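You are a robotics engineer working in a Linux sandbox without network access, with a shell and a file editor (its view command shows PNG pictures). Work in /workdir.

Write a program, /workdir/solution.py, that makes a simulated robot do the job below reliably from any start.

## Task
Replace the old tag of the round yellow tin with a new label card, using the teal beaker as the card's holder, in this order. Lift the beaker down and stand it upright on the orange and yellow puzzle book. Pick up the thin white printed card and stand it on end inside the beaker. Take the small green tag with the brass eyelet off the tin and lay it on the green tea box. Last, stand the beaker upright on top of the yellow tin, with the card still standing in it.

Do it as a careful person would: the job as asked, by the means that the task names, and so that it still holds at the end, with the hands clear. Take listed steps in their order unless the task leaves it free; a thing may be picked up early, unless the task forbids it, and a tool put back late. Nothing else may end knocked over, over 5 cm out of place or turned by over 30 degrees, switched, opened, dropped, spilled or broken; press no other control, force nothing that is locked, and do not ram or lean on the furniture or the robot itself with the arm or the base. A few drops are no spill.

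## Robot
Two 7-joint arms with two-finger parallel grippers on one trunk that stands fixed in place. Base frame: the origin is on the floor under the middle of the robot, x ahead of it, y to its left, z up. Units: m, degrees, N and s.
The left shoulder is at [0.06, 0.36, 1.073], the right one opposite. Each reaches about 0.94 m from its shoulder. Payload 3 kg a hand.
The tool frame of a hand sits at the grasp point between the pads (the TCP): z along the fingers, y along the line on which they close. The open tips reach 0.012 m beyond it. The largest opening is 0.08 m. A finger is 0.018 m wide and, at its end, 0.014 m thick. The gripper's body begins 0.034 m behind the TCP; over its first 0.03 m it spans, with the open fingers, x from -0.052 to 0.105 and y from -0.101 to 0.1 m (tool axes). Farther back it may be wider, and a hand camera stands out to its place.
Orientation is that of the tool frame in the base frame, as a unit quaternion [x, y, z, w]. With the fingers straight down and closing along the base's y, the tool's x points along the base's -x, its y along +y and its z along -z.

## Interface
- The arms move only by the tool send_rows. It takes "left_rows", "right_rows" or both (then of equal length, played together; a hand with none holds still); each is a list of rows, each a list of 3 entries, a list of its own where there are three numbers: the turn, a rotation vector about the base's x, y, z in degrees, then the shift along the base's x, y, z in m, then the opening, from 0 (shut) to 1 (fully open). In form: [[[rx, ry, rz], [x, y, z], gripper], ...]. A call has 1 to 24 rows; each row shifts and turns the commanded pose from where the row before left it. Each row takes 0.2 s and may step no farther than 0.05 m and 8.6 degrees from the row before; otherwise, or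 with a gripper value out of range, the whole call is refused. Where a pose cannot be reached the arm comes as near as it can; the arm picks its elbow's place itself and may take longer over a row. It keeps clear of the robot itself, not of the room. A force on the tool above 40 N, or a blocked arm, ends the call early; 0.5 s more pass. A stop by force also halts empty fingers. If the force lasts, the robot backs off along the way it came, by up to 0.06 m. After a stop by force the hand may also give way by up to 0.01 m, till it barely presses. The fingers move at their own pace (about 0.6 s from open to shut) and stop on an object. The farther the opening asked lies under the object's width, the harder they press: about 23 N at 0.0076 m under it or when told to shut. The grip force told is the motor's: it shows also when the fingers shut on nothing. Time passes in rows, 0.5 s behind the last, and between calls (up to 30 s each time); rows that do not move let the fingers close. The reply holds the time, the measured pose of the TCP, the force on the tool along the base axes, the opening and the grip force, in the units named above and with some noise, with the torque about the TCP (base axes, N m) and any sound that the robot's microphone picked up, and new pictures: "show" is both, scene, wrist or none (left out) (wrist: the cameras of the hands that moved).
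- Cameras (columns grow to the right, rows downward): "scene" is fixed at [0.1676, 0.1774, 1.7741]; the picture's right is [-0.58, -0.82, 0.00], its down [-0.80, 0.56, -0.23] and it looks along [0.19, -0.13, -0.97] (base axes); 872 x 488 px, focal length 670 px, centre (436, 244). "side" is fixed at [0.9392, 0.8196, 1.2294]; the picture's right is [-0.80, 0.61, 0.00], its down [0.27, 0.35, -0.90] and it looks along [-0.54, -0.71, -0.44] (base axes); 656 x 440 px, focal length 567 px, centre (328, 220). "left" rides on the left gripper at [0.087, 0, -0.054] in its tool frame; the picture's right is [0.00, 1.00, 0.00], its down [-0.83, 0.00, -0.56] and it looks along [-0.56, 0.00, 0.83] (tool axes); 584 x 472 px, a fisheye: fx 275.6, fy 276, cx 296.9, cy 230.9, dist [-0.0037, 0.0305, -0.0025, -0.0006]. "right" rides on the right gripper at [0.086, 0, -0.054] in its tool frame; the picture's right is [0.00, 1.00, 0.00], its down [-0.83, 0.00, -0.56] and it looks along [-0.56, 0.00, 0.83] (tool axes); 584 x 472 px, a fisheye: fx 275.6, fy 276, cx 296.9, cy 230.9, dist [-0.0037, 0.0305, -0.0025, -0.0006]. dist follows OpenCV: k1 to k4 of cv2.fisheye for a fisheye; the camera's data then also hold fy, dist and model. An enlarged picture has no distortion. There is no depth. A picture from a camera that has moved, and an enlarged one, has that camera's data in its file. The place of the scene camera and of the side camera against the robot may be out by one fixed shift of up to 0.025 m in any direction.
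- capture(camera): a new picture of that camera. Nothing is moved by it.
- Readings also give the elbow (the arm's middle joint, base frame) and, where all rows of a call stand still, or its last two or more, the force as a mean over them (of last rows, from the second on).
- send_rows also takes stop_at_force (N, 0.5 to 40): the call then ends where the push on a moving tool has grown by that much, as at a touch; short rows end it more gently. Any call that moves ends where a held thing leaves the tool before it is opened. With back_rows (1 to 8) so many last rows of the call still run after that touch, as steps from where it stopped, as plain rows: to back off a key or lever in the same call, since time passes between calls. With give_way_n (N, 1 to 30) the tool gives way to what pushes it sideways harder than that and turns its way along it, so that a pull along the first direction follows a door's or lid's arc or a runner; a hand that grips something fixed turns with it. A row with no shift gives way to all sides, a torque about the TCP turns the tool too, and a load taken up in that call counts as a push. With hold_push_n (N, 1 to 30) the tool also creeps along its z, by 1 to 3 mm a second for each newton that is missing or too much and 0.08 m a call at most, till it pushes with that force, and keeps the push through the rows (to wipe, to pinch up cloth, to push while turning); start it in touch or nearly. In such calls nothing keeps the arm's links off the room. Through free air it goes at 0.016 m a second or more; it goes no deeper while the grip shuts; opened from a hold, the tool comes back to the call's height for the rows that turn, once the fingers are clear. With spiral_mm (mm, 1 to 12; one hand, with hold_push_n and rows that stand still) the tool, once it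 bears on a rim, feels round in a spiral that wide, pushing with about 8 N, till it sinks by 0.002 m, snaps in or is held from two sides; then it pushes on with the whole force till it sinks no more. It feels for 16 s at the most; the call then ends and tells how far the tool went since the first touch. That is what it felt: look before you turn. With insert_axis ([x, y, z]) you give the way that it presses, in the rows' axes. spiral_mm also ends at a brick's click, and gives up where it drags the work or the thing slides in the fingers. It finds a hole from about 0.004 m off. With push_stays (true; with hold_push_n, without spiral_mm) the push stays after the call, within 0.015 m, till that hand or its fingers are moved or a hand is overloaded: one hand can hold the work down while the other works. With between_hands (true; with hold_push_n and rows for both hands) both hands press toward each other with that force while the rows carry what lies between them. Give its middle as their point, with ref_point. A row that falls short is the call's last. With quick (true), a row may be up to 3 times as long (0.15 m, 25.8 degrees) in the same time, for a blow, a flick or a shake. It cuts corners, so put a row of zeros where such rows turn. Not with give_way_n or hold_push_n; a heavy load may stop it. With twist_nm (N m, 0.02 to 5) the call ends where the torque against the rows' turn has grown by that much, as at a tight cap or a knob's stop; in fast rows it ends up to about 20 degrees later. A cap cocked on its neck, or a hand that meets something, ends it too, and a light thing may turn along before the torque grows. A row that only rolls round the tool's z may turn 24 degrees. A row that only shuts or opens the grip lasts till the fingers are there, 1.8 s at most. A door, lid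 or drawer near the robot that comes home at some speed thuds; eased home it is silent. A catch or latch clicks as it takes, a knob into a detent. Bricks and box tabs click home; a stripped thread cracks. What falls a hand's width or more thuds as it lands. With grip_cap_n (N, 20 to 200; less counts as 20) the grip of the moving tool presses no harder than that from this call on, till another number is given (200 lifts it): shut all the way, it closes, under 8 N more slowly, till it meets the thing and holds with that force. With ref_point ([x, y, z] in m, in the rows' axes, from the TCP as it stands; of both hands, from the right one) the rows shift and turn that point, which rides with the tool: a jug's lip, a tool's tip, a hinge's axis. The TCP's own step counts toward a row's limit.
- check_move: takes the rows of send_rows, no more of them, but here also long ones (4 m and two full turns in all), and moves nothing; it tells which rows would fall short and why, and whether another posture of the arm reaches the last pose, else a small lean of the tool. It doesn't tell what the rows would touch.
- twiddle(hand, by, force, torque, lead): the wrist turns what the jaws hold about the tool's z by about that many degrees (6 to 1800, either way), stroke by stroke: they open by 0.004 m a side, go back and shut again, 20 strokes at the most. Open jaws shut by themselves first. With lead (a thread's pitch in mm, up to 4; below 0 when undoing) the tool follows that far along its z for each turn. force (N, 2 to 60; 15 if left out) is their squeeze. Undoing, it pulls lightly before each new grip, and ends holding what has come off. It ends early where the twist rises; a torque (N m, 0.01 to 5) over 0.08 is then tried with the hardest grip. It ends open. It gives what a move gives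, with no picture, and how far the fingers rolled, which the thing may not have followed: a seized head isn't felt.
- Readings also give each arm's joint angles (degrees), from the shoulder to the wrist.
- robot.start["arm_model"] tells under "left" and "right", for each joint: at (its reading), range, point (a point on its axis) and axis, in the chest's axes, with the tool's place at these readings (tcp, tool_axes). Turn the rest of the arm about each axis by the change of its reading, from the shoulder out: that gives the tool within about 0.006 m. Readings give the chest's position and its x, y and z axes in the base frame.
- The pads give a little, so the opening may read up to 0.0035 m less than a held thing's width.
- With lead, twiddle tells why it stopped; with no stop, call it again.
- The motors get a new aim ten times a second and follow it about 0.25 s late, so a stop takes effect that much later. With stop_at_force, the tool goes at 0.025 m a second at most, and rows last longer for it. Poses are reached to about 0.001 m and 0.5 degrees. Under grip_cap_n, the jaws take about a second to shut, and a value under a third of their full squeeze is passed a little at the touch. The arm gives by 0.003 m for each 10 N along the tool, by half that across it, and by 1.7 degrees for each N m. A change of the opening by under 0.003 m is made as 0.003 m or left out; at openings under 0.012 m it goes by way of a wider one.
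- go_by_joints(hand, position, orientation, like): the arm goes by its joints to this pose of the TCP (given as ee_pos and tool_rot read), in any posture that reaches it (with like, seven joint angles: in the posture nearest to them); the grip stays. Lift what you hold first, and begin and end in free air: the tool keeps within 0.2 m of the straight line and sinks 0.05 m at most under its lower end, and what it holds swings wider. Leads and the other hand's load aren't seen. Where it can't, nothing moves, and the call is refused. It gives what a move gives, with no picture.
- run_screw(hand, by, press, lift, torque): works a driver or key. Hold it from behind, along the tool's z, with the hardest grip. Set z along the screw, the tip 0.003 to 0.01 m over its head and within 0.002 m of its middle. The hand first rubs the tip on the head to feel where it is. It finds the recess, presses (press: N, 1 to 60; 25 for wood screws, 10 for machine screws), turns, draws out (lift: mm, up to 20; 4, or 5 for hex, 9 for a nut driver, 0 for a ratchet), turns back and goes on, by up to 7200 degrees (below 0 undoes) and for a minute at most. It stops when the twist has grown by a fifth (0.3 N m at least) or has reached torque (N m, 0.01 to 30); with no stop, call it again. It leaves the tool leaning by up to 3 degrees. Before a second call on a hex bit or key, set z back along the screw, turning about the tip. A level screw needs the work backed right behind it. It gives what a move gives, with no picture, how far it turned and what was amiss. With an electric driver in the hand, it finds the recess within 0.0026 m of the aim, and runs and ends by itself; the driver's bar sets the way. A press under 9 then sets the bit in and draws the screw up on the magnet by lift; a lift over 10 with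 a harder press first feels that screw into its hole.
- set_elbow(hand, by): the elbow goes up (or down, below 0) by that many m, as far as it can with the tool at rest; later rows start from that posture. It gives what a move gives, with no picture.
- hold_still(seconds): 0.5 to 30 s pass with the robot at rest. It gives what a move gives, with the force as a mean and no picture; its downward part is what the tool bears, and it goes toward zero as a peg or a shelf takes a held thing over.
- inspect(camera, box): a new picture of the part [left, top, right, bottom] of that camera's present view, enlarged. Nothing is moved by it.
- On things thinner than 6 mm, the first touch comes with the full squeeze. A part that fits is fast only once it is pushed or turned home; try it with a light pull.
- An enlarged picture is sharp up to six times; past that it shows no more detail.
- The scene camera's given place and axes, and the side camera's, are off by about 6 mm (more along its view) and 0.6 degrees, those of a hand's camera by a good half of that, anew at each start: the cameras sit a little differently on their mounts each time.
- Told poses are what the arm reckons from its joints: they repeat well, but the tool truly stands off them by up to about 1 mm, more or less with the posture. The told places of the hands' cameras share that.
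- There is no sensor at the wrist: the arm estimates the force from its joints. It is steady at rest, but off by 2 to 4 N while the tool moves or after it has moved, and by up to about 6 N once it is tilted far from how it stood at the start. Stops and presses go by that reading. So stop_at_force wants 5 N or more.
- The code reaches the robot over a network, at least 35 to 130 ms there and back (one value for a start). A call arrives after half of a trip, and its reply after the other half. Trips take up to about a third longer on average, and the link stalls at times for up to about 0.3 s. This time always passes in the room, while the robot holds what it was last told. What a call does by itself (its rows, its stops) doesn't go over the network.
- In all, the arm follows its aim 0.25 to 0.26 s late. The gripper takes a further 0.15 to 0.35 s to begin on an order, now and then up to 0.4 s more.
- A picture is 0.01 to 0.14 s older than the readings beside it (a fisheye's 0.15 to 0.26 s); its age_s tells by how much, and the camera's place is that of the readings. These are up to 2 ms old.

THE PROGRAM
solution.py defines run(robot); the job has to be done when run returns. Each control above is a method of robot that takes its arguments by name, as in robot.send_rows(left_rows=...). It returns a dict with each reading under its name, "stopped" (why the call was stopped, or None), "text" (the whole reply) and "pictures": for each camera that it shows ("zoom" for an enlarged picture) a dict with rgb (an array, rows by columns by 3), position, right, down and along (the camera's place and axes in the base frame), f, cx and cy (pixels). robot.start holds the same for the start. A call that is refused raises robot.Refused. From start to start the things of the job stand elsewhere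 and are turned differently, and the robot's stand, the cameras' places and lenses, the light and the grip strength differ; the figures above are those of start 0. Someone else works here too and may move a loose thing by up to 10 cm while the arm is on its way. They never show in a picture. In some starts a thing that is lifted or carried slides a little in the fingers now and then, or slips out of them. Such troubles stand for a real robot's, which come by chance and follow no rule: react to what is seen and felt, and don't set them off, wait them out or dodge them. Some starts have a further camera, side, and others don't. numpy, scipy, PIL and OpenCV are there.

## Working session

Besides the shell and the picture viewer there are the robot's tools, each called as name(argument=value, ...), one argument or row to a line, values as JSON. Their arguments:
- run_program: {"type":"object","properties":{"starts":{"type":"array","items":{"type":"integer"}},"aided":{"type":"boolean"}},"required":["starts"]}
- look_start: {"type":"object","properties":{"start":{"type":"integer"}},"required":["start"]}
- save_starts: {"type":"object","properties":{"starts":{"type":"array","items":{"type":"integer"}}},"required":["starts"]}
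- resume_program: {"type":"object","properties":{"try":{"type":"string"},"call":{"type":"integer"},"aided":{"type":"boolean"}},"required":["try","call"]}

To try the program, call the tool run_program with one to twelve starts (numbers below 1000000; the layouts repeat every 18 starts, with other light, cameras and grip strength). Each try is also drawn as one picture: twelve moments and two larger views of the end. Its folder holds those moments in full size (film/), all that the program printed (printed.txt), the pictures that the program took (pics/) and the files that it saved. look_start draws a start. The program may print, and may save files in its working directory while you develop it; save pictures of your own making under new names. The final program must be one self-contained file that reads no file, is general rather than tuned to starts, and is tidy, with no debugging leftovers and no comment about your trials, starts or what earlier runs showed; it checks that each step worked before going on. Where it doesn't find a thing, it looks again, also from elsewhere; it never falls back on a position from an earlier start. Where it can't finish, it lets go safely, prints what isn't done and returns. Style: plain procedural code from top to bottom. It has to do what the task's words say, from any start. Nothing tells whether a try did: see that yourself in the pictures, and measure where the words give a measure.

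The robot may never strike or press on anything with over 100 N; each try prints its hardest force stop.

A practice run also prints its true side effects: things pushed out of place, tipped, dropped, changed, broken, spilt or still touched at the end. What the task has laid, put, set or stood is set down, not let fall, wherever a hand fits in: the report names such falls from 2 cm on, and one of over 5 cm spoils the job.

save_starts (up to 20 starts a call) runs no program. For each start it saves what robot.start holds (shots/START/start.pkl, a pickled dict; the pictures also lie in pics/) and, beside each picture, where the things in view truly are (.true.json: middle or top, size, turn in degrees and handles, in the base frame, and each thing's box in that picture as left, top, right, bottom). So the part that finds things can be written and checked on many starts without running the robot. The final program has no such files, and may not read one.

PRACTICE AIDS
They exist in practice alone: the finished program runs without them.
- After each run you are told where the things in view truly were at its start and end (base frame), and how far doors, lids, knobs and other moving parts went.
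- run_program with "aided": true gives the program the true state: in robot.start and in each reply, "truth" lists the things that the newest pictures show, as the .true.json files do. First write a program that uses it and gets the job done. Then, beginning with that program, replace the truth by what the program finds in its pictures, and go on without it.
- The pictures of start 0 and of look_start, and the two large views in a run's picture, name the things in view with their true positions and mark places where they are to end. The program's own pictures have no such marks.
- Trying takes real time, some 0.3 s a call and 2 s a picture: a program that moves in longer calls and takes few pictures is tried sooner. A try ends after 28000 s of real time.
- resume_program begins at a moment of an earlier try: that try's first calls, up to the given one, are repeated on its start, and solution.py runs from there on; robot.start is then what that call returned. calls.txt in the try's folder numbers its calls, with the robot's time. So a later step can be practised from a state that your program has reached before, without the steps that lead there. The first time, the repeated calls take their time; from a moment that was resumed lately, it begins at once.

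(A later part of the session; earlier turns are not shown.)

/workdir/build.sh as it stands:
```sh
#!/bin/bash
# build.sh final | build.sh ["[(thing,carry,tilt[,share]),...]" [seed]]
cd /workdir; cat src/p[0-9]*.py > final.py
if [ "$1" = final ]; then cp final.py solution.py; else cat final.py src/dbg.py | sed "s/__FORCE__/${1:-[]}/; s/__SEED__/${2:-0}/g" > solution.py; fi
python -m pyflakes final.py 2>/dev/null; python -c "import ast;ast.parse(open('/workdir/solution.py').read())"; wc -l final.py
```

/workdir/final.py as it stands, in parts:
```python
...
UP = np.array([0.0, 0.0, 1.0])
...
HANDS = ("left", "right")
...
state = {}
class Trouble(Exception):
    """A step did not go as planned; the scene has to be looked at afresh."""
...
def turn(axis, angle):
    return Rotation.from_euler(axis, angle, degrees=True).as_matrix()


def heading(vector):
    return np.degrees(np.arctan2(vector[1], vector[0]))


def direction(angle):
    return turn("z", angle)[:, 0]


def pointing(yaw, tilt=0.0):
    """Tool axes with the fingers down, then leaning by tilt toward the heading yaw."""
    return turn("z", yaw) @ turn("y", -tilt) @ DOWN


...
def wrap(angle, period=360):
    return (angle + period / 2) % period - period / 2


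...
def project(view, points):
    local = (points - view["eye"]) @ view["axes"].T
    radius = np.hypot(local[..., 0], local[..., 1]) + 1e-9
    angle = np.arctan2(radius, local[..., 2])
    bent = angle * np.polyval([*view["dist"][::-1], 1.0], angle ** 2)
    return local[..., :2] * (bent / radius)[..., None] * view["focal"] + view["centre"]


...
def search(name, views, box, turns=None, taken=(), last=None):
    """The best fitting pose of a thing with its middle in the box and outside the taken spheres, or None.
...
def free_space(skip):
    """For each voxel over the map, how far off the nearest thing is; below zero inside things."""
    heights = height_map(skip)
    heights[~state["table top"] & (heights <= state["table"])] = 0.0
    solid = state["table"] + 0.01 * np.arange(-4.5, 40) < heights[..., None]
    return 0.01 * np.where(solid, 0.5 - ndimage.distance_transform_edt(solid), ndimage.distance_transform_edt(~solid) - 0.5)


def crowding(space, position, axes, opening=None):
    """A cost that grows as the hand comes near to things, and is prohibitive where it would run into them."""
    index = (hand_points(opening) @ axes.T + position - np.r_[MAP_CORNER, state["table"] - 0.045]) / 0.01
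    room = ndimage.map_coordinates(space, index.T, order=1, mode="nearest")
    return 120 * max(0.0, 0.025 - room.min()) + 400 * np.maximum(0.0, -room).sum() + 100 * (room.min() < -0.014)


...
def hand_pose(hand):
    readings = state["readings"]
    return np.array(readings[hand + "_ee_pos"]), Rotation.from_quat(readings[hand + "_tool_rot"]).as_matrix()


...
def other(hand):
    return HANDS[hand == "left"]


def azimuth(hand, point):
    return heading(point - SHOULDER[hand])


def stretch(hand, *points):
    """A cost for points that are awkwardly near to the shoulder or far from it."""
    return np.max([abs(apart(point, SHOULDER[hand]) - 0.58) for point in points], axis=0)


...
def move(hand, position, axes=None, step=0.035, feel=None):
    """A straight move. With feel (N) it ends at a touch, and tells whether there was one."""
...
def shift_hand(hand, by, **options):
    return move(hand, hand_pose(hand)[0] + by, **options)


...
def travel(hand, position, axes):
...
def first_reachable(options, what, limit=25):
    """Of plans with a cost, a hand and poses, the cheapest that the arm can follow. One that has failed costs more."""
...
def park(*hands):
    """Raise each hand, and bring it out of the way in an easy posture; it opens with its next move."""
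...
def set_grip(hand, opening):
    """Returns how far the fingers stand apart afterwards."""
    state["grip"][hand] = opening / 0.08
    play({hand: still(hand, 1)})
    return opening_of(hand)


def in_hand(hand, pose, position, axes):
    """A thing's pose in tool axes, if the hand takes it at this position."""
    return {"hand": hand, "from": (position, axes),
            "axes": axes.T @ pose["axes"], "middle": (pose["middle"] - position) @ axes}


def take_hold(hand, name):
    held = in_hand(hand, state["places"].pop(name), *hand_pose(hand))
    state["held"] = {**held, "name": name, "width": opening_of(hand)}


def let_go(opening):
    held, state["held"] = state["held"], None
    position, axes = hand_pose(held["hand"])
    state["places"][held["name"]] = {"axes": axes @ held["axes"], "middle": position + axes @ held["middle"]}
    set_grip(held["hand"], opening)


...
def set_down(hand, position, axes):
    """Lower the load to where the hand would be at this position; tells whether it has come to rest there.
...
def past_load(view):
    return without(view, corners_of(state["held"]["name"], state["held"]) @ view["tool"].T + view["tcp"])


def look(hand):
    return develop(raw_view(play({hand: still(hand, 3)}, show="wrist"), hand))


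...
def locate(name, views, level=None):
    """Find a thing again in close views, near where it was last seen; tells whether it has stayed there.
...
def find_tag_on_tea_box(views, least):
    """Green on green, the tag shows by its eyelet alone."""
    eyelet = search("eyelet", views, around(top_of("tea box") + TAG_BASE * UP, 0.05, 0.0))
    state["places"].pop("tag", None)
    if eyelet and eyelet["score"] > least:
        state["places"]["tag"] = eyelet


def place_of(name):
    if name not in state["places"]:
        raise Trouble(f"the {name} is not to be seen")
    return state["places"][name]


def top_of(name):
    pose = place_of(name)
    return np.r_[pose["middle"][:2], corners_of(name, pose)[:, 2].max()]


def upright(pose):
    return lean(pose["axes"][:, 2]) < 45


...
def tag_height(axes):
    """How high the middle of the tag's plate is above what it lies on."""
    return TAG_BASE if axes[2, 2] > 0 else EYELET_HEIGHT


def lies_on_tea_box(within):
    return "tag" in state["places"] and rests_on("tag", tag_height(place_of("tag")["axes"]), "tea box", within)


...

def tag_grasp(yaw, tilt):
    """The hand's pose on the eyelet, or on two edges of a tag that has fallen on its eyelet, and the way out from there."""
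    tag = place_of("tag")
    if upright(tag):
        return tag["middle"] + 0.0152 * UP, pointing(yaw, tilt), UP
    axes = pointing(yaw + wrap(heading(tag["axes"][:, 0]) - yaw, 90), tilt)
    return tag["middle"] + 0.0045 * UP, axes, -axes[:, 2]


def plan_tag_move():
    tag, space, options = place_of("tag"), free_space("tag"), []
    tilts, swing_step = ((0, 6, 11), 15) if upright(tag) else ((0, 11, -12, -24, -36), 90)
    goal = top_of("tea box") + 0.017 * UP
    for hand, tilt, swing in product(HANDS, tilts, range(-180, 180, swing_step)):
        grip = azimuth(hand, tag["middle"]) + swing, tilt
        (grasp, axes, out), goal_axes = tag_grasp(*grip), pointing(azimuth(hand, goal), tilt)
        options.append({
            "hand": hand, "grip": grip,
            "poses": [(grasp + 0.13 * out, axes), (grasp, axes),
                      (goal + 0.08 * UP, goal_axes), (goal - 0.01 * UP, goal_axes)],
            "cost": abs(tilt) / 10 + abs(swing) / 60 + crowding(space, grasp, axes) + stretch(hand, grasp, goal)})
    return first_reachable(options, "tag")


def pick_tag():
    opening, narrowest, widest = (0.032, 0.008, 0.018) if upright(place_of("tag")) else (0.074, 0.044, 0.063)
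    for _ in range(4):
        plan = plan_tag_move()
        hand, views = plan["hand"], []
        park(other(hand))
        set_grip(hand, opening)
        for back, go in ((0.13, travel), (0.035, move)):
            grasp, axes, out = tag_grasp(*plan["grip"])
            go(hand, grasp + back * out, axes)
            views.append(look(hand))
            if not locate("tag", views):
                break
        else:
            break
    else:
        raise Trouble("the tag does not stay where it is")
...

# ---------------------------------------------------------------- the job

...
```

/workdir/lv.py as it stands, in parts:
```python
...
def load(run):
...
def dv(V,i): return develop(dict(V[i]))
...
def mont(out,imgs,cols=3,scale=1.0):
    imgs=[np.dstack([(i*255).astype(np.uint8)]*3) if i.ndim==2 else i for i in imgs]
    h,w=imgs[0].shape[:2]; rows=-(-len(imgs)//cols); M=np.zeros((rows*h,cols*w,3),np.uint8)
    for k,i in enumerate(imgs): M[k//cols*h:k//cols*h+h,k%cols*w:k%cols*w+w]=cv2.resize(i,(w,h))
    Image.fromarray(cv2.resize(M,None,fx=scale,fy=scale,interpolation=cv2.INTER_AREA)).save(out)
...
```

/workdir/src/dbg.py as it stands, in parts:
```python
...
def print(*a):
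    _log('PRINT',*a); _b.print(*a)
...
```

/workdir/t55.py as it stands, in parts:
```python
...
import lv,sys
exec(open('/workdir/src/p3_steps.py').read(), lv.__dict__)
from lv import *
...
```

```bash
cd /workdir && for s in 2 14; do echo "=== $s"; grep -E "locate (tin|tea box)|survey|FORCED|PRINT|STOP|SOUND" runs/069_start$s/log.txt | sed -E 's/book \[[^|]*\|//; s/ yaw [-0-9.]+ lean [0-9.]+//g; s/ +/ /g' | cut -c1-175; done; echo; for s in 0 5 7 9 12 16; do echo "=== $s"; grep -E "search tag|first_reachable . tag|FORCED|PRINT|check|card_top|set_down" runs/069_start$s/log.txt | grep -v "{'last" | sed -E 's/ +/ /g' | cut -c1-190 | head -17; done
```

```text
=== 2
[ 21.6] survey 0 -> None table 0.6310 tin [0.7428 0.1481 0.656 ] s 0.67 | tea box [0.4788 0.3433 0.6685] s 0.62 | beaker [0.4799 0.3439 0.7536] s 0.71 | card [0.5293 0.1235 0.
[ 76.8] STOP call 26 stopped in row 22 (left hand): touch l
[ 185.6] FORCED drop {'what': ('tag', 1, 80), 'share': 0.24596671136851678, 'way': 207.22216902808537} at [0.688 0.291 0.762]
[ 185.6] PRINT Trouble: forced slip
[ 211.2] survey 1 -> None table 0.6310 tin [0.7431 0.1485 0.656 ] s 0.98 | tea box [0.4787 0.3433 0.6685] s 0.78 | beaker [ 0.372 -0.3273 0.6886] s 0.76 | tag [0.7616 0.234 0.
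[ 255.4] locate tea box . -> True [0.4803 0.345 0.6667] s 0.97 TRUE err [ 0.3 -0. -0.3] 0.3s
[ 257.2] STOP call 107 stopped in row 19 (left hand): touch l
[ 297.4] locate tin . -> False [0.66 0.164 0.6529] s 0.83 TRUE err [ 0. 0. -2.1] 0.1s
[ 300.5] locate tin . -> True [0.6604 0.1639 0.6568] s 0.98 TRUE err [ 0.4 -0.1 1.8] 0.1s
[ 301.8] STOP call 129 stopped in row 24 (left hand): touch l
[ 311.2] locate tin . 0.6567789273589248 -> True [0.6613 0.1639 0.6568] s 0.73 TRUE err [ 1.3 -0.1 1.8] 0.0s
[ 333.5] survey 2 -> None table 0.6310 tin [0.6584 0.1619 0.656 ] s 0.61 | tea box [0.4787 0.343 0.6685] s 0.81 | beaker [0.6603 0.1616 0.729 ] s 0.99 | tag [0.4789 0.3425 0.7
=== 14
[ 20.0] survey 0 -> None table 0.6301 tin [0.7423 0.1498 0.6551] s 0.65 | tea box [0.4779 0.3445 0.6676] s 0.59 | beaker [0.4789 0.3448 0.7536] s 0.74 | card [0.5287 0.1248 0.
[ 76.7] STOP call 29 stopped in row 24 (left hand): touch l
[ 175.6] SOUND heard: thud
[ 177.3] FORCED drop {'what': ('tag', 1, 0, 0.72), 'share': 0.12658445178390407, 'way': 181.44749561283842} at [0.56 0.344 0.754]
[ 177.3] PRINT Trouble: forced slip
[ 200.9] survey 1 -> None table 0.6301 tin [0.7418 0.1507 0.6551] s 0.96 | tea box [0.4124 0.2974 0.6676] s 0.72 | beaker [ 0.3714 -0.3265 0.687 ] s 0.87 | tag [0.5887 0.3355 
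[ 243.5] locate tea box . -> True [0.4139 0.2978 0.6659] s 1.00 TRUE err [-0.1 -0.2 -1.1] 0.2s
[ 282.7] locate tin . -> True [0.7453 0.1514 0.6566] s 0.92 TRUE err [0.3 0.4 1.6] 0.1s
[ 283.8] STOP call 129 stopped in row 24 (left hand): touch l
[ 292.9] locate tin . 0.6565741373919115 -> True [0.7459 0.1515 0.6566] s 0.65 TRUE err [0.9 0.5 1.6] 0.1s
[ 314.4] survey 2 -> None table 0.6301 tin [0.7412 0.1503 0.6551] s 0.63 | tea box [0.4125 0.2972 0.6676] s 0.74 | beaker [0.7438 0.1507 0.728 ] s 0.95 | tag [0.4121 0.297 0.7

=== 0
[ 20.4] search tag . . None . None -> [0.743 0.2506 0.6818] yaw 89.5 lean 0.0 s 0.92 TRUE err [-2. -0.4 0.1] 16.6s
[ 79.0] set_down left [ 0.3733 -0.2252 0.7214] z[ 0.16 -0.3 -0.94]y[ 0.88 0.47 -0. ] -> True 17.6s
[ 145.2] card_top_edge . [ 0.373 -0.226 0.6883] yaw -71.9 lean 0.3 s 0.62 -> [ 0.373 -0.226 0.7503] yaw 27.0 s 0.55 0.3s
[ 145.2] PRINT Trouble: the card is not to be seen in the beaker
[ 174.8] search tag . . None . None -> [0.7432 0.2507 0.6822] yaw 90.1 lean 0.0 s 0.92 TRUE err [-1.8 -0.3 0.5] 7.7s
[ 208.3] card_top_edge . [ 0.3739 -0.2246 0.6881] yaw 0.0 lean 0.0 s 0.74 -> [ 0.3772 -0.2319 0.7291] yaw 24.0 s 3.72 0.4s
[ 213.0] card_top_edge . [ 0.3734 -0.2251 0.6881] yaw 0.7 lean 0.0 s 0.61 -> [ 0.3734 -0.2251 0.7501] yaw 24.0 s 3.71 0.6s
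[ 227.5] card_top_edge . [ 0.3731 -0.2242 0.6881] yaw 0.3 lean 0.0 s 0.64 -> [ 0.3727 -0.2233 0.7276] yaw 24.0 s 3.94 0.2s
[ 233.0] first_reachable . tag -> plan left cost 0.28 (np.float64(-9.093692370386188), 0) 1.0s
[ 257.4] FORCED drop {'what': ('tag', 1, 70, 0.75), 'share': 0.19965960743494177, 'way': 254.22915510623508} at [0.531 0.449 0.794]
[ 257.4] PRINT Trouble: forced slip
[ 282.2] search tag . . None . None -> [0.5958 0.4031 0.6312] yaw 126.8 lean 0.0 s 0.81 TRUE err [-1.2 -0.9 -0.5] 7.2s
[ 282.2] check right hand would fall short: row 1, 2, 3, 4 (row 1: the arm is stretched; short by 0.141 m and 21.0 degrees; no clear posture reaches the last pose from here)
[ 282.2] check right hand would fall short: row 1, 2, 3, 4 (row 1: the arm is stretched; short by 0.141 m and 20.0 degrees; no clear posture reaches the last pose from here)
[ 282.2] check right hand would fall short: row 1, 2, 3, 4 (row 1: the arm is stretched; short by 0.145 m and 20.0 degrees; no clear posture reaches the last pose from here)
[ 282.2] first_reachable . tag -> plan left cost 2.90 (np.float64(169.5961230137888), 0) 49.2s
[ 336.3] set_down left [0.4794 0.4437 0.7236] z[-0. 0. -1.]y[-0.69 0.73 0. ] -> True 12.0s
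=== 5
[ 21.8] search tag . . None . None -> [0.7949 0.201 0.6836] yaw 89.8 lean 0.0 s 0.90 TRUE err [-0.1 0. 1.9] 12.4s
[ 79.6] set_down left [ 0.422 -0.2755 0.7218] z[ 0.17 -0.3 -0.94]y[ 0.87 0.49 -0. ] -> True 16.6s
[ 144.6] card_top_edge . [ 0.4233 -0.275 0.6879] yaw 0.4 lean 0.0 s 0.68 -> [ 0.4233 -0.275 0.7409] yaw 27.0 s 3.14 0.3s
[ 153.2] first_reachable . tag -> plan left cost 0.60 (np.float64(2.79198543268328), 0) 0.9s
[ 177.3] FORCED drop {'what': ('tag', 1, 70, 0.75), 'share': 0.3651421023201131, 'way': 59.82314693853928} at [0.582 0.397 0.793]
[ 177.3] PRINT Trouble: forced slip
[ 203.6] search tag . . None . None -> [0.6066 0.4042 0.6316] yaw 93.2 lean 0.0 s 0.71 TRUE err [ 0.6 0.2 -0.1] 13.8s
[ 203.6] first_reachable . tag -> plan left cost 10.65 (np.float64(-175.38023101528222), 11) 55.7s
[ 264.1] set_down left [0.5291 0.3947 0.7242] z[ 0.19 0. -0.98]y[-0.03 1. -0.01] -> True 16.1s
[ 306.4] set_down left [0.795 0.2005 0.7682] z[ 0.33 -0.07 -0.94]y[0.21 0.98 0. ] -> True 15.4s
[ 310.1] card_top_edge . [0.7952 0.2004 0.7301] yaw 1.7 lean 0.0 s 0.95 -> [0.7847 0.2038 0.7936] yaw 72.0 s 4.19 0.3s
[ 330.4] search tag . . None . None -> [0.8185 0.1818 0.6574] yaw 101.5 lean 0.0 s 0.32 TRUE err [ 289.5 -212.2 -49.3] 7.6s
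=== 7
[ 22.3] search tag . . None . None -> [0.7441 0.0985 0.6814] yaw 89.7 lean 0.0 s 0.94 TRUE err [-0.9 -2.5 -0.3] 24.3s
[ 83.4] set_down left [ 0.3737 -0.3755 0.7221] z[ 0.13 -0.31 -0.94]y[ 0.92 0.39 -0. ] -> True 20.7s
[ 163.8] card_top_edge . [ 0.3719 -0.3774 0.688 ] yaw 0.5 lean 0.0 s 0.68 -> [ 0.3708 -0.3757 0.7395] yaw 33.0 s 2.48 0.3s
[ 172.5] first_reachable . tag -> plan left cost 0.41 (np.float64(-35.924039146145844), 0) 1.2s
[ 194.2] FORCED drop {'what': ('tag', 1, 0, 0.72), 'share': 0.19201540816169047, 'way': 229.8441864009295} at [0.532 0.292 0.755]
[ 194.2] PRINT Trouble: forced slip
[ 218.8] search tag . . None . None -> [0.5481 0.2892 0.6307] yaw 88.6 lean 0.0 s 0.72 TRUE err [ 0.1 -0.8 -1. ] 7.8s
[ 218.8] PRINT Trouble: no hand can get at the tag
[ 260.5] search tag . . None . None -> [0.5479 0.2887 0.6315] yaw 89.6 lean 0.0 s 0.69 TRUE err [-0.1 -1.3 -0.2] 6.5s
[ 260.5] PRINT Trouble: no hand can get at the tag
[ 300.3] search tag . . None . None -> [0.5477 0.2891 0.6315] yaw 89.2 lean 0.0 s 0.80 TRUE err [-0.3 -0.9 -0.2] 7.3s
[ 300.3] PRINT Trouble: no hand can get at the tag
[ 341.2] search tag . . None . None -> [0.5479 0.2887 0.631 ] yaw 89.8 lean 0.0 s 0.75 TRUE err [-0.1 -1.3 -0.7] 5.1s
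[ 341.2] PRINT Trouble: no hand can get at the tag
[ 380.3] search tag . . None . None -> [0.548 0.2886 0.631 ] yaw 88.8 lean 0.0 s 0.71 TRUE err [ 0. -1.4 -0.7] 5.7s
[ 380.3] PRINT Trouble: no hand can get at the tag
[ 419.0] search tag . . None . None -> [0.5477 0.2887 0.6313] yaw 89.2 lean 0.0 s 0.80 TRUE err [-0.3 -1.3 -0.4] 4.9s
=== 9
[ 20.2] search tag . . None . None -> [0.7945 0.2021 0.6826] yaw 89.9 lean 0.0 s 0.94 TRUE err [-0.5 1.1 0.9] 18.9s
[ 78.7] set_down left [ 0.4244 -0.2736 0.7223] z[ 0.16 -0.3 -0.94]y[ 0.87 0.5 -0.01] -> True 17.1s
[ 143.9] card_top_edge . [ 0.4255 -0.2753 0.6886] yaw -64.9 lean 0.5 s 0.69 -> [ 0.4255 -0.2753 0.7266] yaw 24.0 s 2.87 0.3s
[ 152.4] first_reachable . tag -> plan left cost 0.55 (np.float64(2.8643546657722023), 0) 1.0s
[ 176.5] FORCED drop {'what': ('tag', 1, 70, 0.75), 'share': 0.6879004183484891, 'way': 177.48517206444936} at [0.581 0.399 0.793]
[ 176.5] PRINT Trouble: forced slip
[ 200.0] search tag . . None . None -> [0.6002 0.371 0.6312] yaw 63.4 lean 0.0 s 0.73 TRUE err [ 0.2 1. -0.5] 8.8s
[ 200.0] check left hand would fall short: row 1, 2 (row 1: joint 2, 7 at its end (1 is at the shoulder); short by 0.008 m and 3.0 degrees; another posture of the arm reaches the last p
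[ 200.0] check right hand would fall short: row 1, 2, 3, 4 (row 1: the arm is stretched; short by 0.123 m and 17.0 degrees; no clear posture reaches the last pose from here)
[ 200.0] check right hand would fall short: row 1, 2, 3, 4 (row 1: the arm is stretched; short by 0.132 m and 20.0 degrees; no clear posture reaches the last pose from here)
[ 200.0] first_reachable . tag -> plan left cost 18.83 (np.float64(151.1714469208998), 11) 56.4s
[ 257.7] set_down left [0.5299 0.3954 0.727 ] z[ 0.19 -0.01 -0.98]y[ 0.04 1. -0.01] -> True 15.2s
[ 297.9] set_down left [0.7952 0.2009 0.7681] z[ 0.33 -0.07 -0.94]y[0.21 0.98 0. ] -> True 16.4s
[ 301.6] card_top_edge . [0.7944 0.2015 0.7302] yaw 0.9 lean 0.0 s 0.97 -> [0.7992 0.2002 0.7712] yaw 75.0 s 3.29 0.3s
[ 323.5] search tag . . None . None -> [0.798 0.1656 0.6746] yaw 81.0 lean 0.0 s 0.29 TRUE err [ 266. -229.4 -32.1] 5.3s
=== 12
[ 22.3] search tag . . None . None -> [0.7437 0.1502 0.6833] yaw 90.1 lean 0.0 s 0.92 TRUE err [-1.3 -0.8 1.6] 28.8s
[ 82.0] set_down left [ 0.3727 -0.3234 0.7222] z[ 0.14 -0.31 -0.94]y[ 0.91 0.42 -0. ] -> True 18.2s
[ 150.5] card_top_edge . [ 0.3731 -0.3267 0.689 ] yaw 0.9 lean 0.0 s 0.66 -> [ 0.3726 -0.3258 0.7495] yaw 27.0 s 3.07 0.3s
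[ 159.3] first_reachable . tag -> plan left cost 0.41 (np.float64(-2.0611269976712805), 0) 1.8s
[ 181.0] FORCED drop {'what': ('tag', 1, 0, 0.72), 'share': 0.780044520028801, 'way': 151.664998806159} at [0.533 0.345 0.754]
[ 181.0] PRINT Trouble: forced slip
[ 205.3] search tag . . None . None -> [0.5524 0.3413 0.6308] yaw 89.7 lean 0.0 s 0.81 TRUE err [ 0.4 -1.7 -0.9] 10.7s
[ 205.3] check right hand would fall short: row 1, 2, 3 (row 1: the arm is stretched; short by 0.078 m and 13.0 degrees; another posture of the arm reaches the last pose)
[ 205.3] check left hand would fall short: row 1, 2, 3 (row 1: joint 7 at its end (1 is at the shoulder); short by 0.033 m and 13.0 degrees; another posture of the arm reaches the last 
[ 205.3] check right hand would fall short: row 1, 2, 3 (row 1: joint 2, 7 at its end (1 is at the shoulder); short by 0.331 m and 52.0 degrees; another posture of the arm reaches the l
[ 205.3] first_reachable . tag -> plan left cost 20.66 (np.float64(-167.17062724853773), 11) 52.3s
[ 256.7] PRINT Trouble: the left hand cannot reach [0.501 0.343 0.777]
[ 266.8] set_down left [0.5513 0.3418 0.652 ] z[-0.19 -0.04 -0.98]y[ 0.22 -0.98 -0. ] -> True 16.3s
[ 294.5] search tag . . None . None -> [0.5526 0.3413 0.6325] yaw 90.6 lean 0.0 s 0.74 TRUE err [-0.4 -1.7 0.8] 8.7s
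[ 294.5] check right hand would fall short: row 1, 2, 3 (row 1: the arm is stretched; short by 0.078 m and 13.0 degrees; another posture of the arm reaches the last pose)
[ 294.5] check left hand would fall short: row 1, 2, 3 (row 1: joint 7 at its end (1 is at the shoulder); short by 0.032 m and 12.0 degrees; another posture of the arm reaches the last 
[ 294.5] check right hand would fall short: row 1, 2, 3 (row 1: joint 2, 7 at its end (1 is at the shoulder); short by 0.33 m and 52.0 degrees; another posture of the arm reaches the la
=== 16
[ 21.6] search tag . . None . None -> [0.7935 0.0992 0.6822] yaw 89.7 lean 0.0 s 0.93 TRUE err [-1.5 -1.8 0.5] 30.1s
[ 86.2] set_down right [ 0.4212 -0.3732 0.7208] z[ 0.35 -0.02 -0.94]y[ 0.04 1. -0.01] -> True 16.9s
[ 151.6] card_top_edge . [ 0.4229 -0.373 0.6879] yaw -0.5 lean 0.0 s 0.66 -> [ 0.4235 -0.3739 0.7379] yaw 33.0 s 3.04 0.3s
[ 159.3] check right hand would fall short: row 1, 2, 3, 4 (row 1: the arm is stretched; short by 0.067 m and 1.0 degrees; no clear posture reaches the last pose from here; it does with
[ 159.3] first_reachable . tag -> plan left cost 0.65 (np.float64(-34.574292444639056), 0) 2.2s
[ 184.4] FORCED drop {'what': ('tag', 1, 80), 'share': 0.5518944970473854, 'way': 228.08728040851173} at [0.676 0.284 0.784]
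[ 184.4] PRINT Trouble: forced slip
[ 210.2] search tag . . None . None -> [0.6884 0.2273 0.6314] yaw 57.6 lean 0.0 s 0.82 TRUE err [-0.6 -1.7 -0.3] 7.8s
[ 210.2] check right hand would fall short: row 1, 2, 3, 4 (row 1: the arm is stretched; short by 0.065 m and 3.0 degrees; no clear posture reaches the last pose from here; it does with
[ 210.2] first_reachable . tag -> plan left cost 1.08 (np.float64(-11.925096741484325), 0) 51.8s
[ 261.5] set_down left [0.5305 0.2946 0.7206] z[-0. -0. -1.]y[-0.34 0.94 -0. ] -> True 16.3s
[ 302.0] set_down left [0.7955 0.1006 0.7657] z[ 0.33 -0.11 -0.94]y[0.33 0.94 0. ] -> True 16.4s
[ 305.7] card_top_edge . [0.7966 0.1001 0.7285] yaw 42.0 lean 0.2 s 0.96 -> [0.7898 0.1019 0.789 ] yaw 75.0 s 3.75 0.3s
[ 326.1] search tag . . None . None -> [0.7576 0.1088 0.6733] yaw 164.9 lean 0.0 s 0.28 TRUE err [ 224.6 -187.2 -33.4] 7.8s
```

```bash
cd /workdir && python - <<'E'
s=open('src/p3_steps.py').read()
a=s.index('def tag_grasp(yaw, tilt):'); b=s.index('# ---------------------------------------------------------------- the job')
new='''def tag_grasp(yaw, tilt):
    """The hand's pose on the eyelet, or on two edges of a tag that has fallen on its eyelet."""
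    tag = place_of("tag")
    axes = pointing(yaw if upright(tag) else yaw + wrap(heading(tag["axes"][:, 0]) - yaw, 90), tilt)
    tips_below = 0.012 * abs(axes[2, 2]) + 0.009 * abs(axes[2, 0])
    return tag["middle"] + (tips_below + (0.0032 if upright(tag) else -0.009)) * UP, axes


def pose_to_lay_tag(held):
    """The hand's pose that has the held tag flat on the middle of the tea box, squared with it."""
    top, axes = top_of("tea box"), held["from"][1]
    axes = turn("z", azimuth(held["hand"], top) - heading(axes[:, 1]) + 90) @ axes
    axes = turn("z", wrap(heading(place_of("tea box")["axes"][:, 0]) - heading(axes @ held["axes"][:, 0]), 90)) @ axes
    return top + (tag_height(axes @ held["axes"]) + 0.0015) * UP - axes @ held["middle"], axes


def plan_tag_move():
    tag, space, options = place_of("tag"), free_space("tag"), []
    for hand, tilt, swing in product(HANDS, (0, 6, 11, -12, -24, -36), range(-180, 180, 15 if upright(tag) else 90)):
        grip = azimuth(hand, tag["middle"]) + swing, tilt
        grasp, axes = tag_grasp(*grip)
        goal, goal_axes = pose_to_lay_tag(in_hand(hand, tag, grasp, axes))
        options.append({
            "hand": hand, "grip": grip,
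            "poses": [(grasp - 0.13 * axes[:, 2], axes), (grasp, axes),
                      (goal - 0.08 * goal_axes[:, 2], goal_axes), (goal - 0.01 * UP, goal_axes)],
            "cost": abs(tilt) / 10 + abs(swing) / 60 + crowding(space, grasp, axes) + stretch(hand, grasp, goal)})
    return first_reachable(options, "tag")


def pick_tag(opening):
    for _ in range(4):
        plan = plan_tag_move()
        hand, views = plan["hand"], []
        park(other(hand))
        set_grip(hand, opening)
        for back, go in ((0.13, travel), (0.035, move)):
            grasp, axes = tag_grasp(*plan["grip"])
            go(hand, grasp - back * axes[:, 2], axes)
            views.append(look(hand))
            if not locate("tag", views):
                break
        else:
            break
    else:
        raise Trouble("the tag does not stay where it is")
    grasp, axes = tag_grasp(*plan["grip"])
    move(hand, grasp - 0.018 * axes[:, 2], axes)
    if move(hand, grasp, axes, step=0.002, feel=6) and hand_pose(hand)[0][2] > grasp[2] + 0.004:
        raise Trouble("the hand met something on its way down to the tag")
    narrowest, widest = (0.008, 0.018) if upright(place_of("tag")) else (0.044, 0.063)
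    if not narrowest < set_grip(hand, 0) < widest:
        raise Trouble("the fingers did not close on the tag")
    take_hold(hand, "tag")


def lay_tag_on_tea_box():
    face_up = upright(place_of("tag"))
    opening = 0.032 if face_up else 0.074
    pick_tag(opening)
    held, hand = state["held"], state["held"]["hand"]
    for _ in range(4):
        position, axes = pose_to_lay_tag(held)
        travel(hand, position - 0.05 * axes[:, 2] + 0.02 * direction(azimuth(hand, position)), axes)
        if locate("tea box", [past_load(look(hand))]) and set_down(hand, *pose_to_lay_tag(held)):
            break
    else:
        raise Trouble("the tag found no footing on the tea box")
    let_go(opening)
    shift_hand(hand, -0.1 * axes[:, 2])
    if face_up:
        find_tag_on_tea_box([look(hand)], 0.6)
    else:
        locate("tag", [look(hand)])
    if not lies_on_tea_box(0.02):
        raise Trouble("the tag does not lie on the tea box")


'''
open('src/p3_steps.py','w').write(s[:a]+new+s[b:])
E
./build.sh "[('tag',1,0,0.72),('tag',1,0,0.72),('tag',1,70,0.75)]" 5; awk 'length>125' final.py; grep -B8 -m1 "card_top_edge" runs/069_start0/log.txt | cut -c1-150; cat > t74.py <<'E'
from lv import *
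import re
L=open('runs/069_start0/log.txt').read().split('\n')
V=load('069_start0'); ims=[]; last=None
for l in L:
    m=re.search(r'VIEW (\d+)',l)
    if m: last=int(m[1])
    if 'card_top_edge' in l:
        v=dv(V,last); c=np.array(V[last]['truth']['beaker']['centre'])+[0,0,.05]; u=project(v,c).astype(int)
        print(last,V[last]['truth'].get('card',{}).get('centre'),V[last]['truth'].get('card',{}).get('tilt'))
        ims.append(cv2.resize(np.pad(v['rgb'],((80,80),(80,80),(0,0)))[u[1]:u[1]+160,u[0]:u[0]+160],None,fx=2.5,fy=2.5,interpolation=cv2.INTER_CUBIC))
mont('v/card0.png',ims[:4],4,0.8)
E
python t74.py
```

```text
1523 final.py
[ 141.3] let_go 0.008  -> None  5.5s
[ 142.9] move right [ 0.3729 -0.2258  0.7794] {'step': 0.01} -> False at [ 0.3728 -0.2262  0.78  ] q [30, 12, -3, 164, 15, 3, -13] F [-2.5, -0.1, -0.5
[ 144.1] move right [ 0.3728 -0.2262  0.88  ]  -> False at [ 0.373  -0.2266  0.879 ] q [37, -12, -16, 167, -8, 25, 3] F [-0.4, 0.4, -0.3] o 0.0075 2.9
[ 145.2] VIEW 15 right
[ 145.2] search beaker . . . {'last': {'axes': array([[ 0.31336795,  0.9496228 , -0.00413225],
       [-0.94961816,  0.31338379,  0.00399294],
       [ 0.00508677,  0.0026728 ,  0.99998349]]), 'middle': array([ 0.37298466, -0.22604052,  0.68827184]), 'score': np.float32(0.62860477)}} -> [ 0.3
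[ 145.2] locate beaker . 0.6882718470186238  -> True [ 0.373  -0.226   0.6883] yaw -71.9 lean 0.3 s 0.62 TRUE err [-1.  -1.   0.3] 0.1s
[ 145.2] card_top_edge . [ 0.373  -0.226   0.6883] yaw -71.9 lean 0.3 s 0.62  -> [ 0.373  -0.226   0.7503] yaw 27.0 s 0.55  0.3s
15 [0.374, -0.226, 0.704] 90
23 [0.374, -0.226, 0.704] 90
24 [0.374, -0.226, 0.704] 90
25 [0.373, -0.224, 0.704] 91
42 [0.747, 0.25, 0.746] 91
```

View /workdir/v/card0.png

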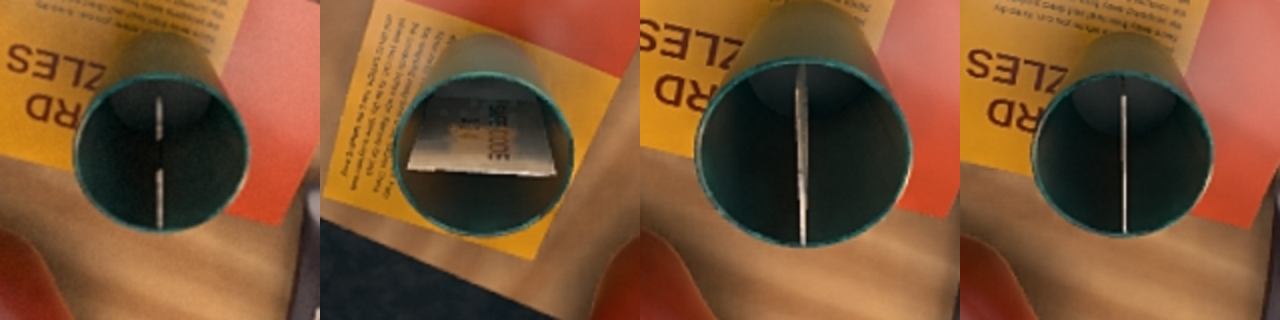

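```bash
cd /workdir && cat build.sh && wc -l src/*.py && cat sm.sh && cat src/dbg.py
```

```text
#!/bin/bash
# build.sh final | build.sh ["[(thing,carry,tilt[,share]),...]" [seed]]
cd /workdir; cat src/p[0-9]*.py > final.py
if [ "$1" = final ]; then cp final.py solution.py; else cat final.py src/dbg.py | sed "s/__FORCE__/${1:-[]}/; s/__SEED__/${2:-0}/g" > solution.py; fi
python -m pyflakes final.py 2>/dev/null; python -c "import ast;ast.parse(open('/workdir/solution.py').read())"; wc -l final.py
  114 src/dbg.py
  132 src/p0_head.py
  350 src/p1_see.py
  495 src/p2_move.py
  546 src/p3_steps.py
 1637 total
#!/bin/bash
# short summary of runs: sm.sh 010
for d in $(ls -d /workdir/runs/$1_start* | sort -V); do echo "== $(basename $d)"; grep -E "PRINT|40 N|left the tool|SOUND|Traceback|Error|FORCED|REFUSED" $d/log.txt | cut -c1-170; done


# ======== development only
import pickle as _pickle, time as _time, traceback as _tb, builtins as _b
_LOG=open('log.txt','w'); _VIEWS=[]; _T={}
_TN={'picnic beaker':'beaker','code card':'card','tarp tab with an open eyelet':'tag','mint tin':'tin','tea box':'tea box','puzzle book':'book'}
def _log(*a):
    _LOG.write(f"[{state.get('readings',{}).get('time_s',0):6.1f}] "+' '.join(str(x) for x in a)+'\n'); _LOG.flush()
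def print(*a):
    _log('PRINT',*a); _b.print(*a)
def _f(x):
    if isinstance(x,dict) and 'middle' in x: return f"{np.round(x['middle'],4)} "+(f"yaw {heading(x['axes'][:,0]):.1f} lean {lean(x['axes'][:,2]):.1f}" if 'axes' in x else f"yaw {x.get('yaw')}")+f" s {x.get('score',0):.2f}"
    if isinstance(x,dict) and 'cost' in x: return f"plan {x['hand']} cost {x['cost']:.2f} {x.get('grip','')} {x.get('swing','')} "+(f"z {np.round(x['axes'][:,2],2)} y {np.round(x['axes'][:,1],2)}" if 'axes' in x else '')
    if isinstance(x,np.ndarray) and x.shape==(3,3): return f"z{np.round(x[:,2],2)}y{np.round(x[:,1],2)}"
    if isinstance(x,np.ndarray) and x.size<=3: return str(np.round(x,4))
    if isinstance(x,(str,int,float,bool,type(None),np.bool_)): return str(x)
    return '.'
def _err(n,p):
    n={'eyelet':'tag','tea box top':'tea box',"tag's back":'tag'}.get(n,n)
    if n not in _T: return ''
    return f" TRUE err {np.round((p['middle']-np.array(_T[n]['centre'])+[0,0,.0053*(n=='tag')])*1000,1)}"
def _wrap(name):
    fn=globals()[name]
    def w(*a,**k):
        t=_time.time(); r=fn(*a,**k); extra=''
        if name in('move','travel','park'):
            h=a[0]; R=state['readings']; extra=f"at {np.round(hand_pose(h)[0],4)} q {np.round(R[h+'_joint angles']).astype(int).tolist()} F {R[h+'_wrist_force']} o {R[h+'_opening']}"
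        if name=='locate': extra=_f(state['places'][a[0]])+_err(a[0],state['places'][a[0]])
        if name=='beaker_has_slid':
            v=a[0]; H=state['held']; p={'axes':v['tool']@H['axes'],'middle':v['tcp']+v['tool']@H['middle']}
            extra=_f(p)+_err('beaker',p)+f" true tilt {_T.get('beaker',{}).get('tilt')}"
        if name=='search' and r: extra=_err(a[0],r)
        if name=='survey': extra=f"table {state['table']:.4f} "+' | '.join(n+' '+_f(p) for n,p in state['places'].items()); _VIEWS.append({'survey':{k:state[k] for k in('places','clutter','table','table top','cameras')}})
        _log(name,*[_f(x) for x in a],k or '','->',_f(r),extra,f"{_time.time()-t:.1f}s")
        return r
    globals()[name]=w
for _n in 'beaker_has_slid slide move travel park set_grip locate search survey first_reachable card_in_fingers card_top_edge set_down table_edge clearing take_hold let_go'.split(): _wrap(_n)
_raw=raw_view
def raw_view(reply,hand):
    v=_raw(reply,hand); _VIEWS.append({**v,'t':reply['time_s'],'truth':dict(_T)}); _log('VIEW',len(_VIEWS)-1,hand); return v
class _Robot:
    def __init__(s,r): s.r=r; s.start=r.start; s.Refused=r.Refused; s.n=0
    def __getattr__(s,k):
        def call(**kw):
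            try: rep=getattr(s.r,k)(**kw)
            except s.Refused as e: _log('REFUSED',k,str(e)[:300]); raise
            s.n+=1
            for t in rep.get('truth') or []:
                if t['name'] in _TN: _T[_TN[t['name']]]=t
            if rep.get('stopped'): _log('STOP call',s.n,rep['stopped'][:110].replace('the force on the tool changed by as much as was asked; the commanded pose now','touch'))
            for l in rep['text'].split('\n'):
                if 'heard' in l: _log('SOUND',l)
            if k=='check_move' and 'every row' not in rep['text']: _log('check',rep['text'][:170].replace('\n',' '))
            return rep
        return call
_run=run
def run(robot):
    try: _run(_Robot(robot))
    except Exception: _log(_tb.format_exc()); _b.print('CRASH',_tb.format_exc()[-300:])
    finally: _pickle.dump(_VIEWS,open('views.pkl','wb'))
# forced drops: FORCE is a list of (thing, number of its long carry, tilt); one entry is picked per start
_FORCE=__FORCE__
_carries={}; _plan={}
_travel=travel
def travel(hand,position,axes):
    if not _plan and _FORCE:
        rng=np.random.default_rng(int(state['robot'].start['pictures']['left']['rgb'].sum())+__SEED__)
        _plan.update(what=_FORCE[rng.integers(len(_FORCE))],share=rng.uniform(0.1,0.9),way=rng.uniform(0,360))
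    if _plan and holds(hand) and apart(hand_pose(hand)[0],position)>0.15:
        name=state['held']['name']; _carries[name]=_carries.get(name,0)+1
        if (name,_carries[name])==_plan['what'][:2]:
            share=_plan['what'][3] if len(_plan['what'])>3 else _plan['share']
            _,spots,turns=min((route(hand,position,axes,b) for b in np.linspace(-0.24,0.24,13)),key=lambda w:w[0])
            k=int(share*len(spots)/2)*2
            move(hand,spots[0]); play({hand:rows_through(hand,list(zip(spots[2:k+1:2],turns[2:k+1:2])) or [(spots[0],turns[0])],0.04)})
            if _plan['what'][2]:
              move(hand,spots[k]+0.04*UP)
              with suppress(Trouble): move(hand,spots[k]+0.04*UP,Rotation.from_rotvec(_plan['what'][2]*direction(_plan['way']),degrees=True).as_matrix()@turns[k])
            step=(spots[min(k+2,len(spots)-1)]-spots[k])*[1,1,0]
            o=min(1,(state['held']['width']+0.01)/0.08)
            state['readings'].update(state['robot'].send_rows(**{hand+'_rows':[[[0,0,0],step.tolist(),o]]*2+[[[0,0,0],[0,0,0],o]]*4}))
            _log('FORCED drop',_plan,'at',np.round(hand_pose(hand)[0],3)); state['grip'][hand]=o
            state['held']=None; raise Trouble('forced slip')
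    return _travel(hand,position,axes)
# belief shifts: as if someone had moved things
def _shift(names):
    rng=state.setdefault('_rng',np.random.default_rng(int(state['robot'].start['pictures']['left']['rgb'].sum())+__SEED__))
    d=rng.uniform(0.05,0.1)*direction(rng.uniform(0,360)); t=turn('z',rng.uniform(-20,20))
    for n in names:
        if n in state['places']: state['places'][n]={**state['places'][n],'middle':state['places'][n]['middle']+d,'axes':t@state['places'][n]['axes']}
    _log('FORCED shift',names,np.round(d,3))
def _shifted(name,which):
    fn=globals()[name]
    def w(*a):
        key=(name,a)
        if _SHIFT and key not in state.setdefault('_seen',set()):
            state['_seen'].add(key)
            for names in which(*a): _shift(names)
        return fn(*a)
    globals()[name]=w
_SHIFT=_FORCE=='shift'
if _SHIFT: _FORCE=[]
_shifted('stand_beaker_on',lambda s:[['book']] if s=='book' else [['beaker'],['tin']])
_shifted('put_card_in_beaker',lambda:[['card'],['beaker']])
_shifted('lay_tag_on_tea_box',lambda:[['tag'],['tea box']])
# resumed late in a try: the first three steps count as done
_survey=survey
def survey(n):
    _survey(n)
    if n==0 and 170<state['robot'].start['time_s']<=200: state['done'].update({'book','card'})
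    if n==0 and state['robot'].start['time_s']>200:
        state['done'].update({'book','card','tag'})
        if _ONLY_SURVEY: raise SystemExit
_ONLY_SURVEY=False
```

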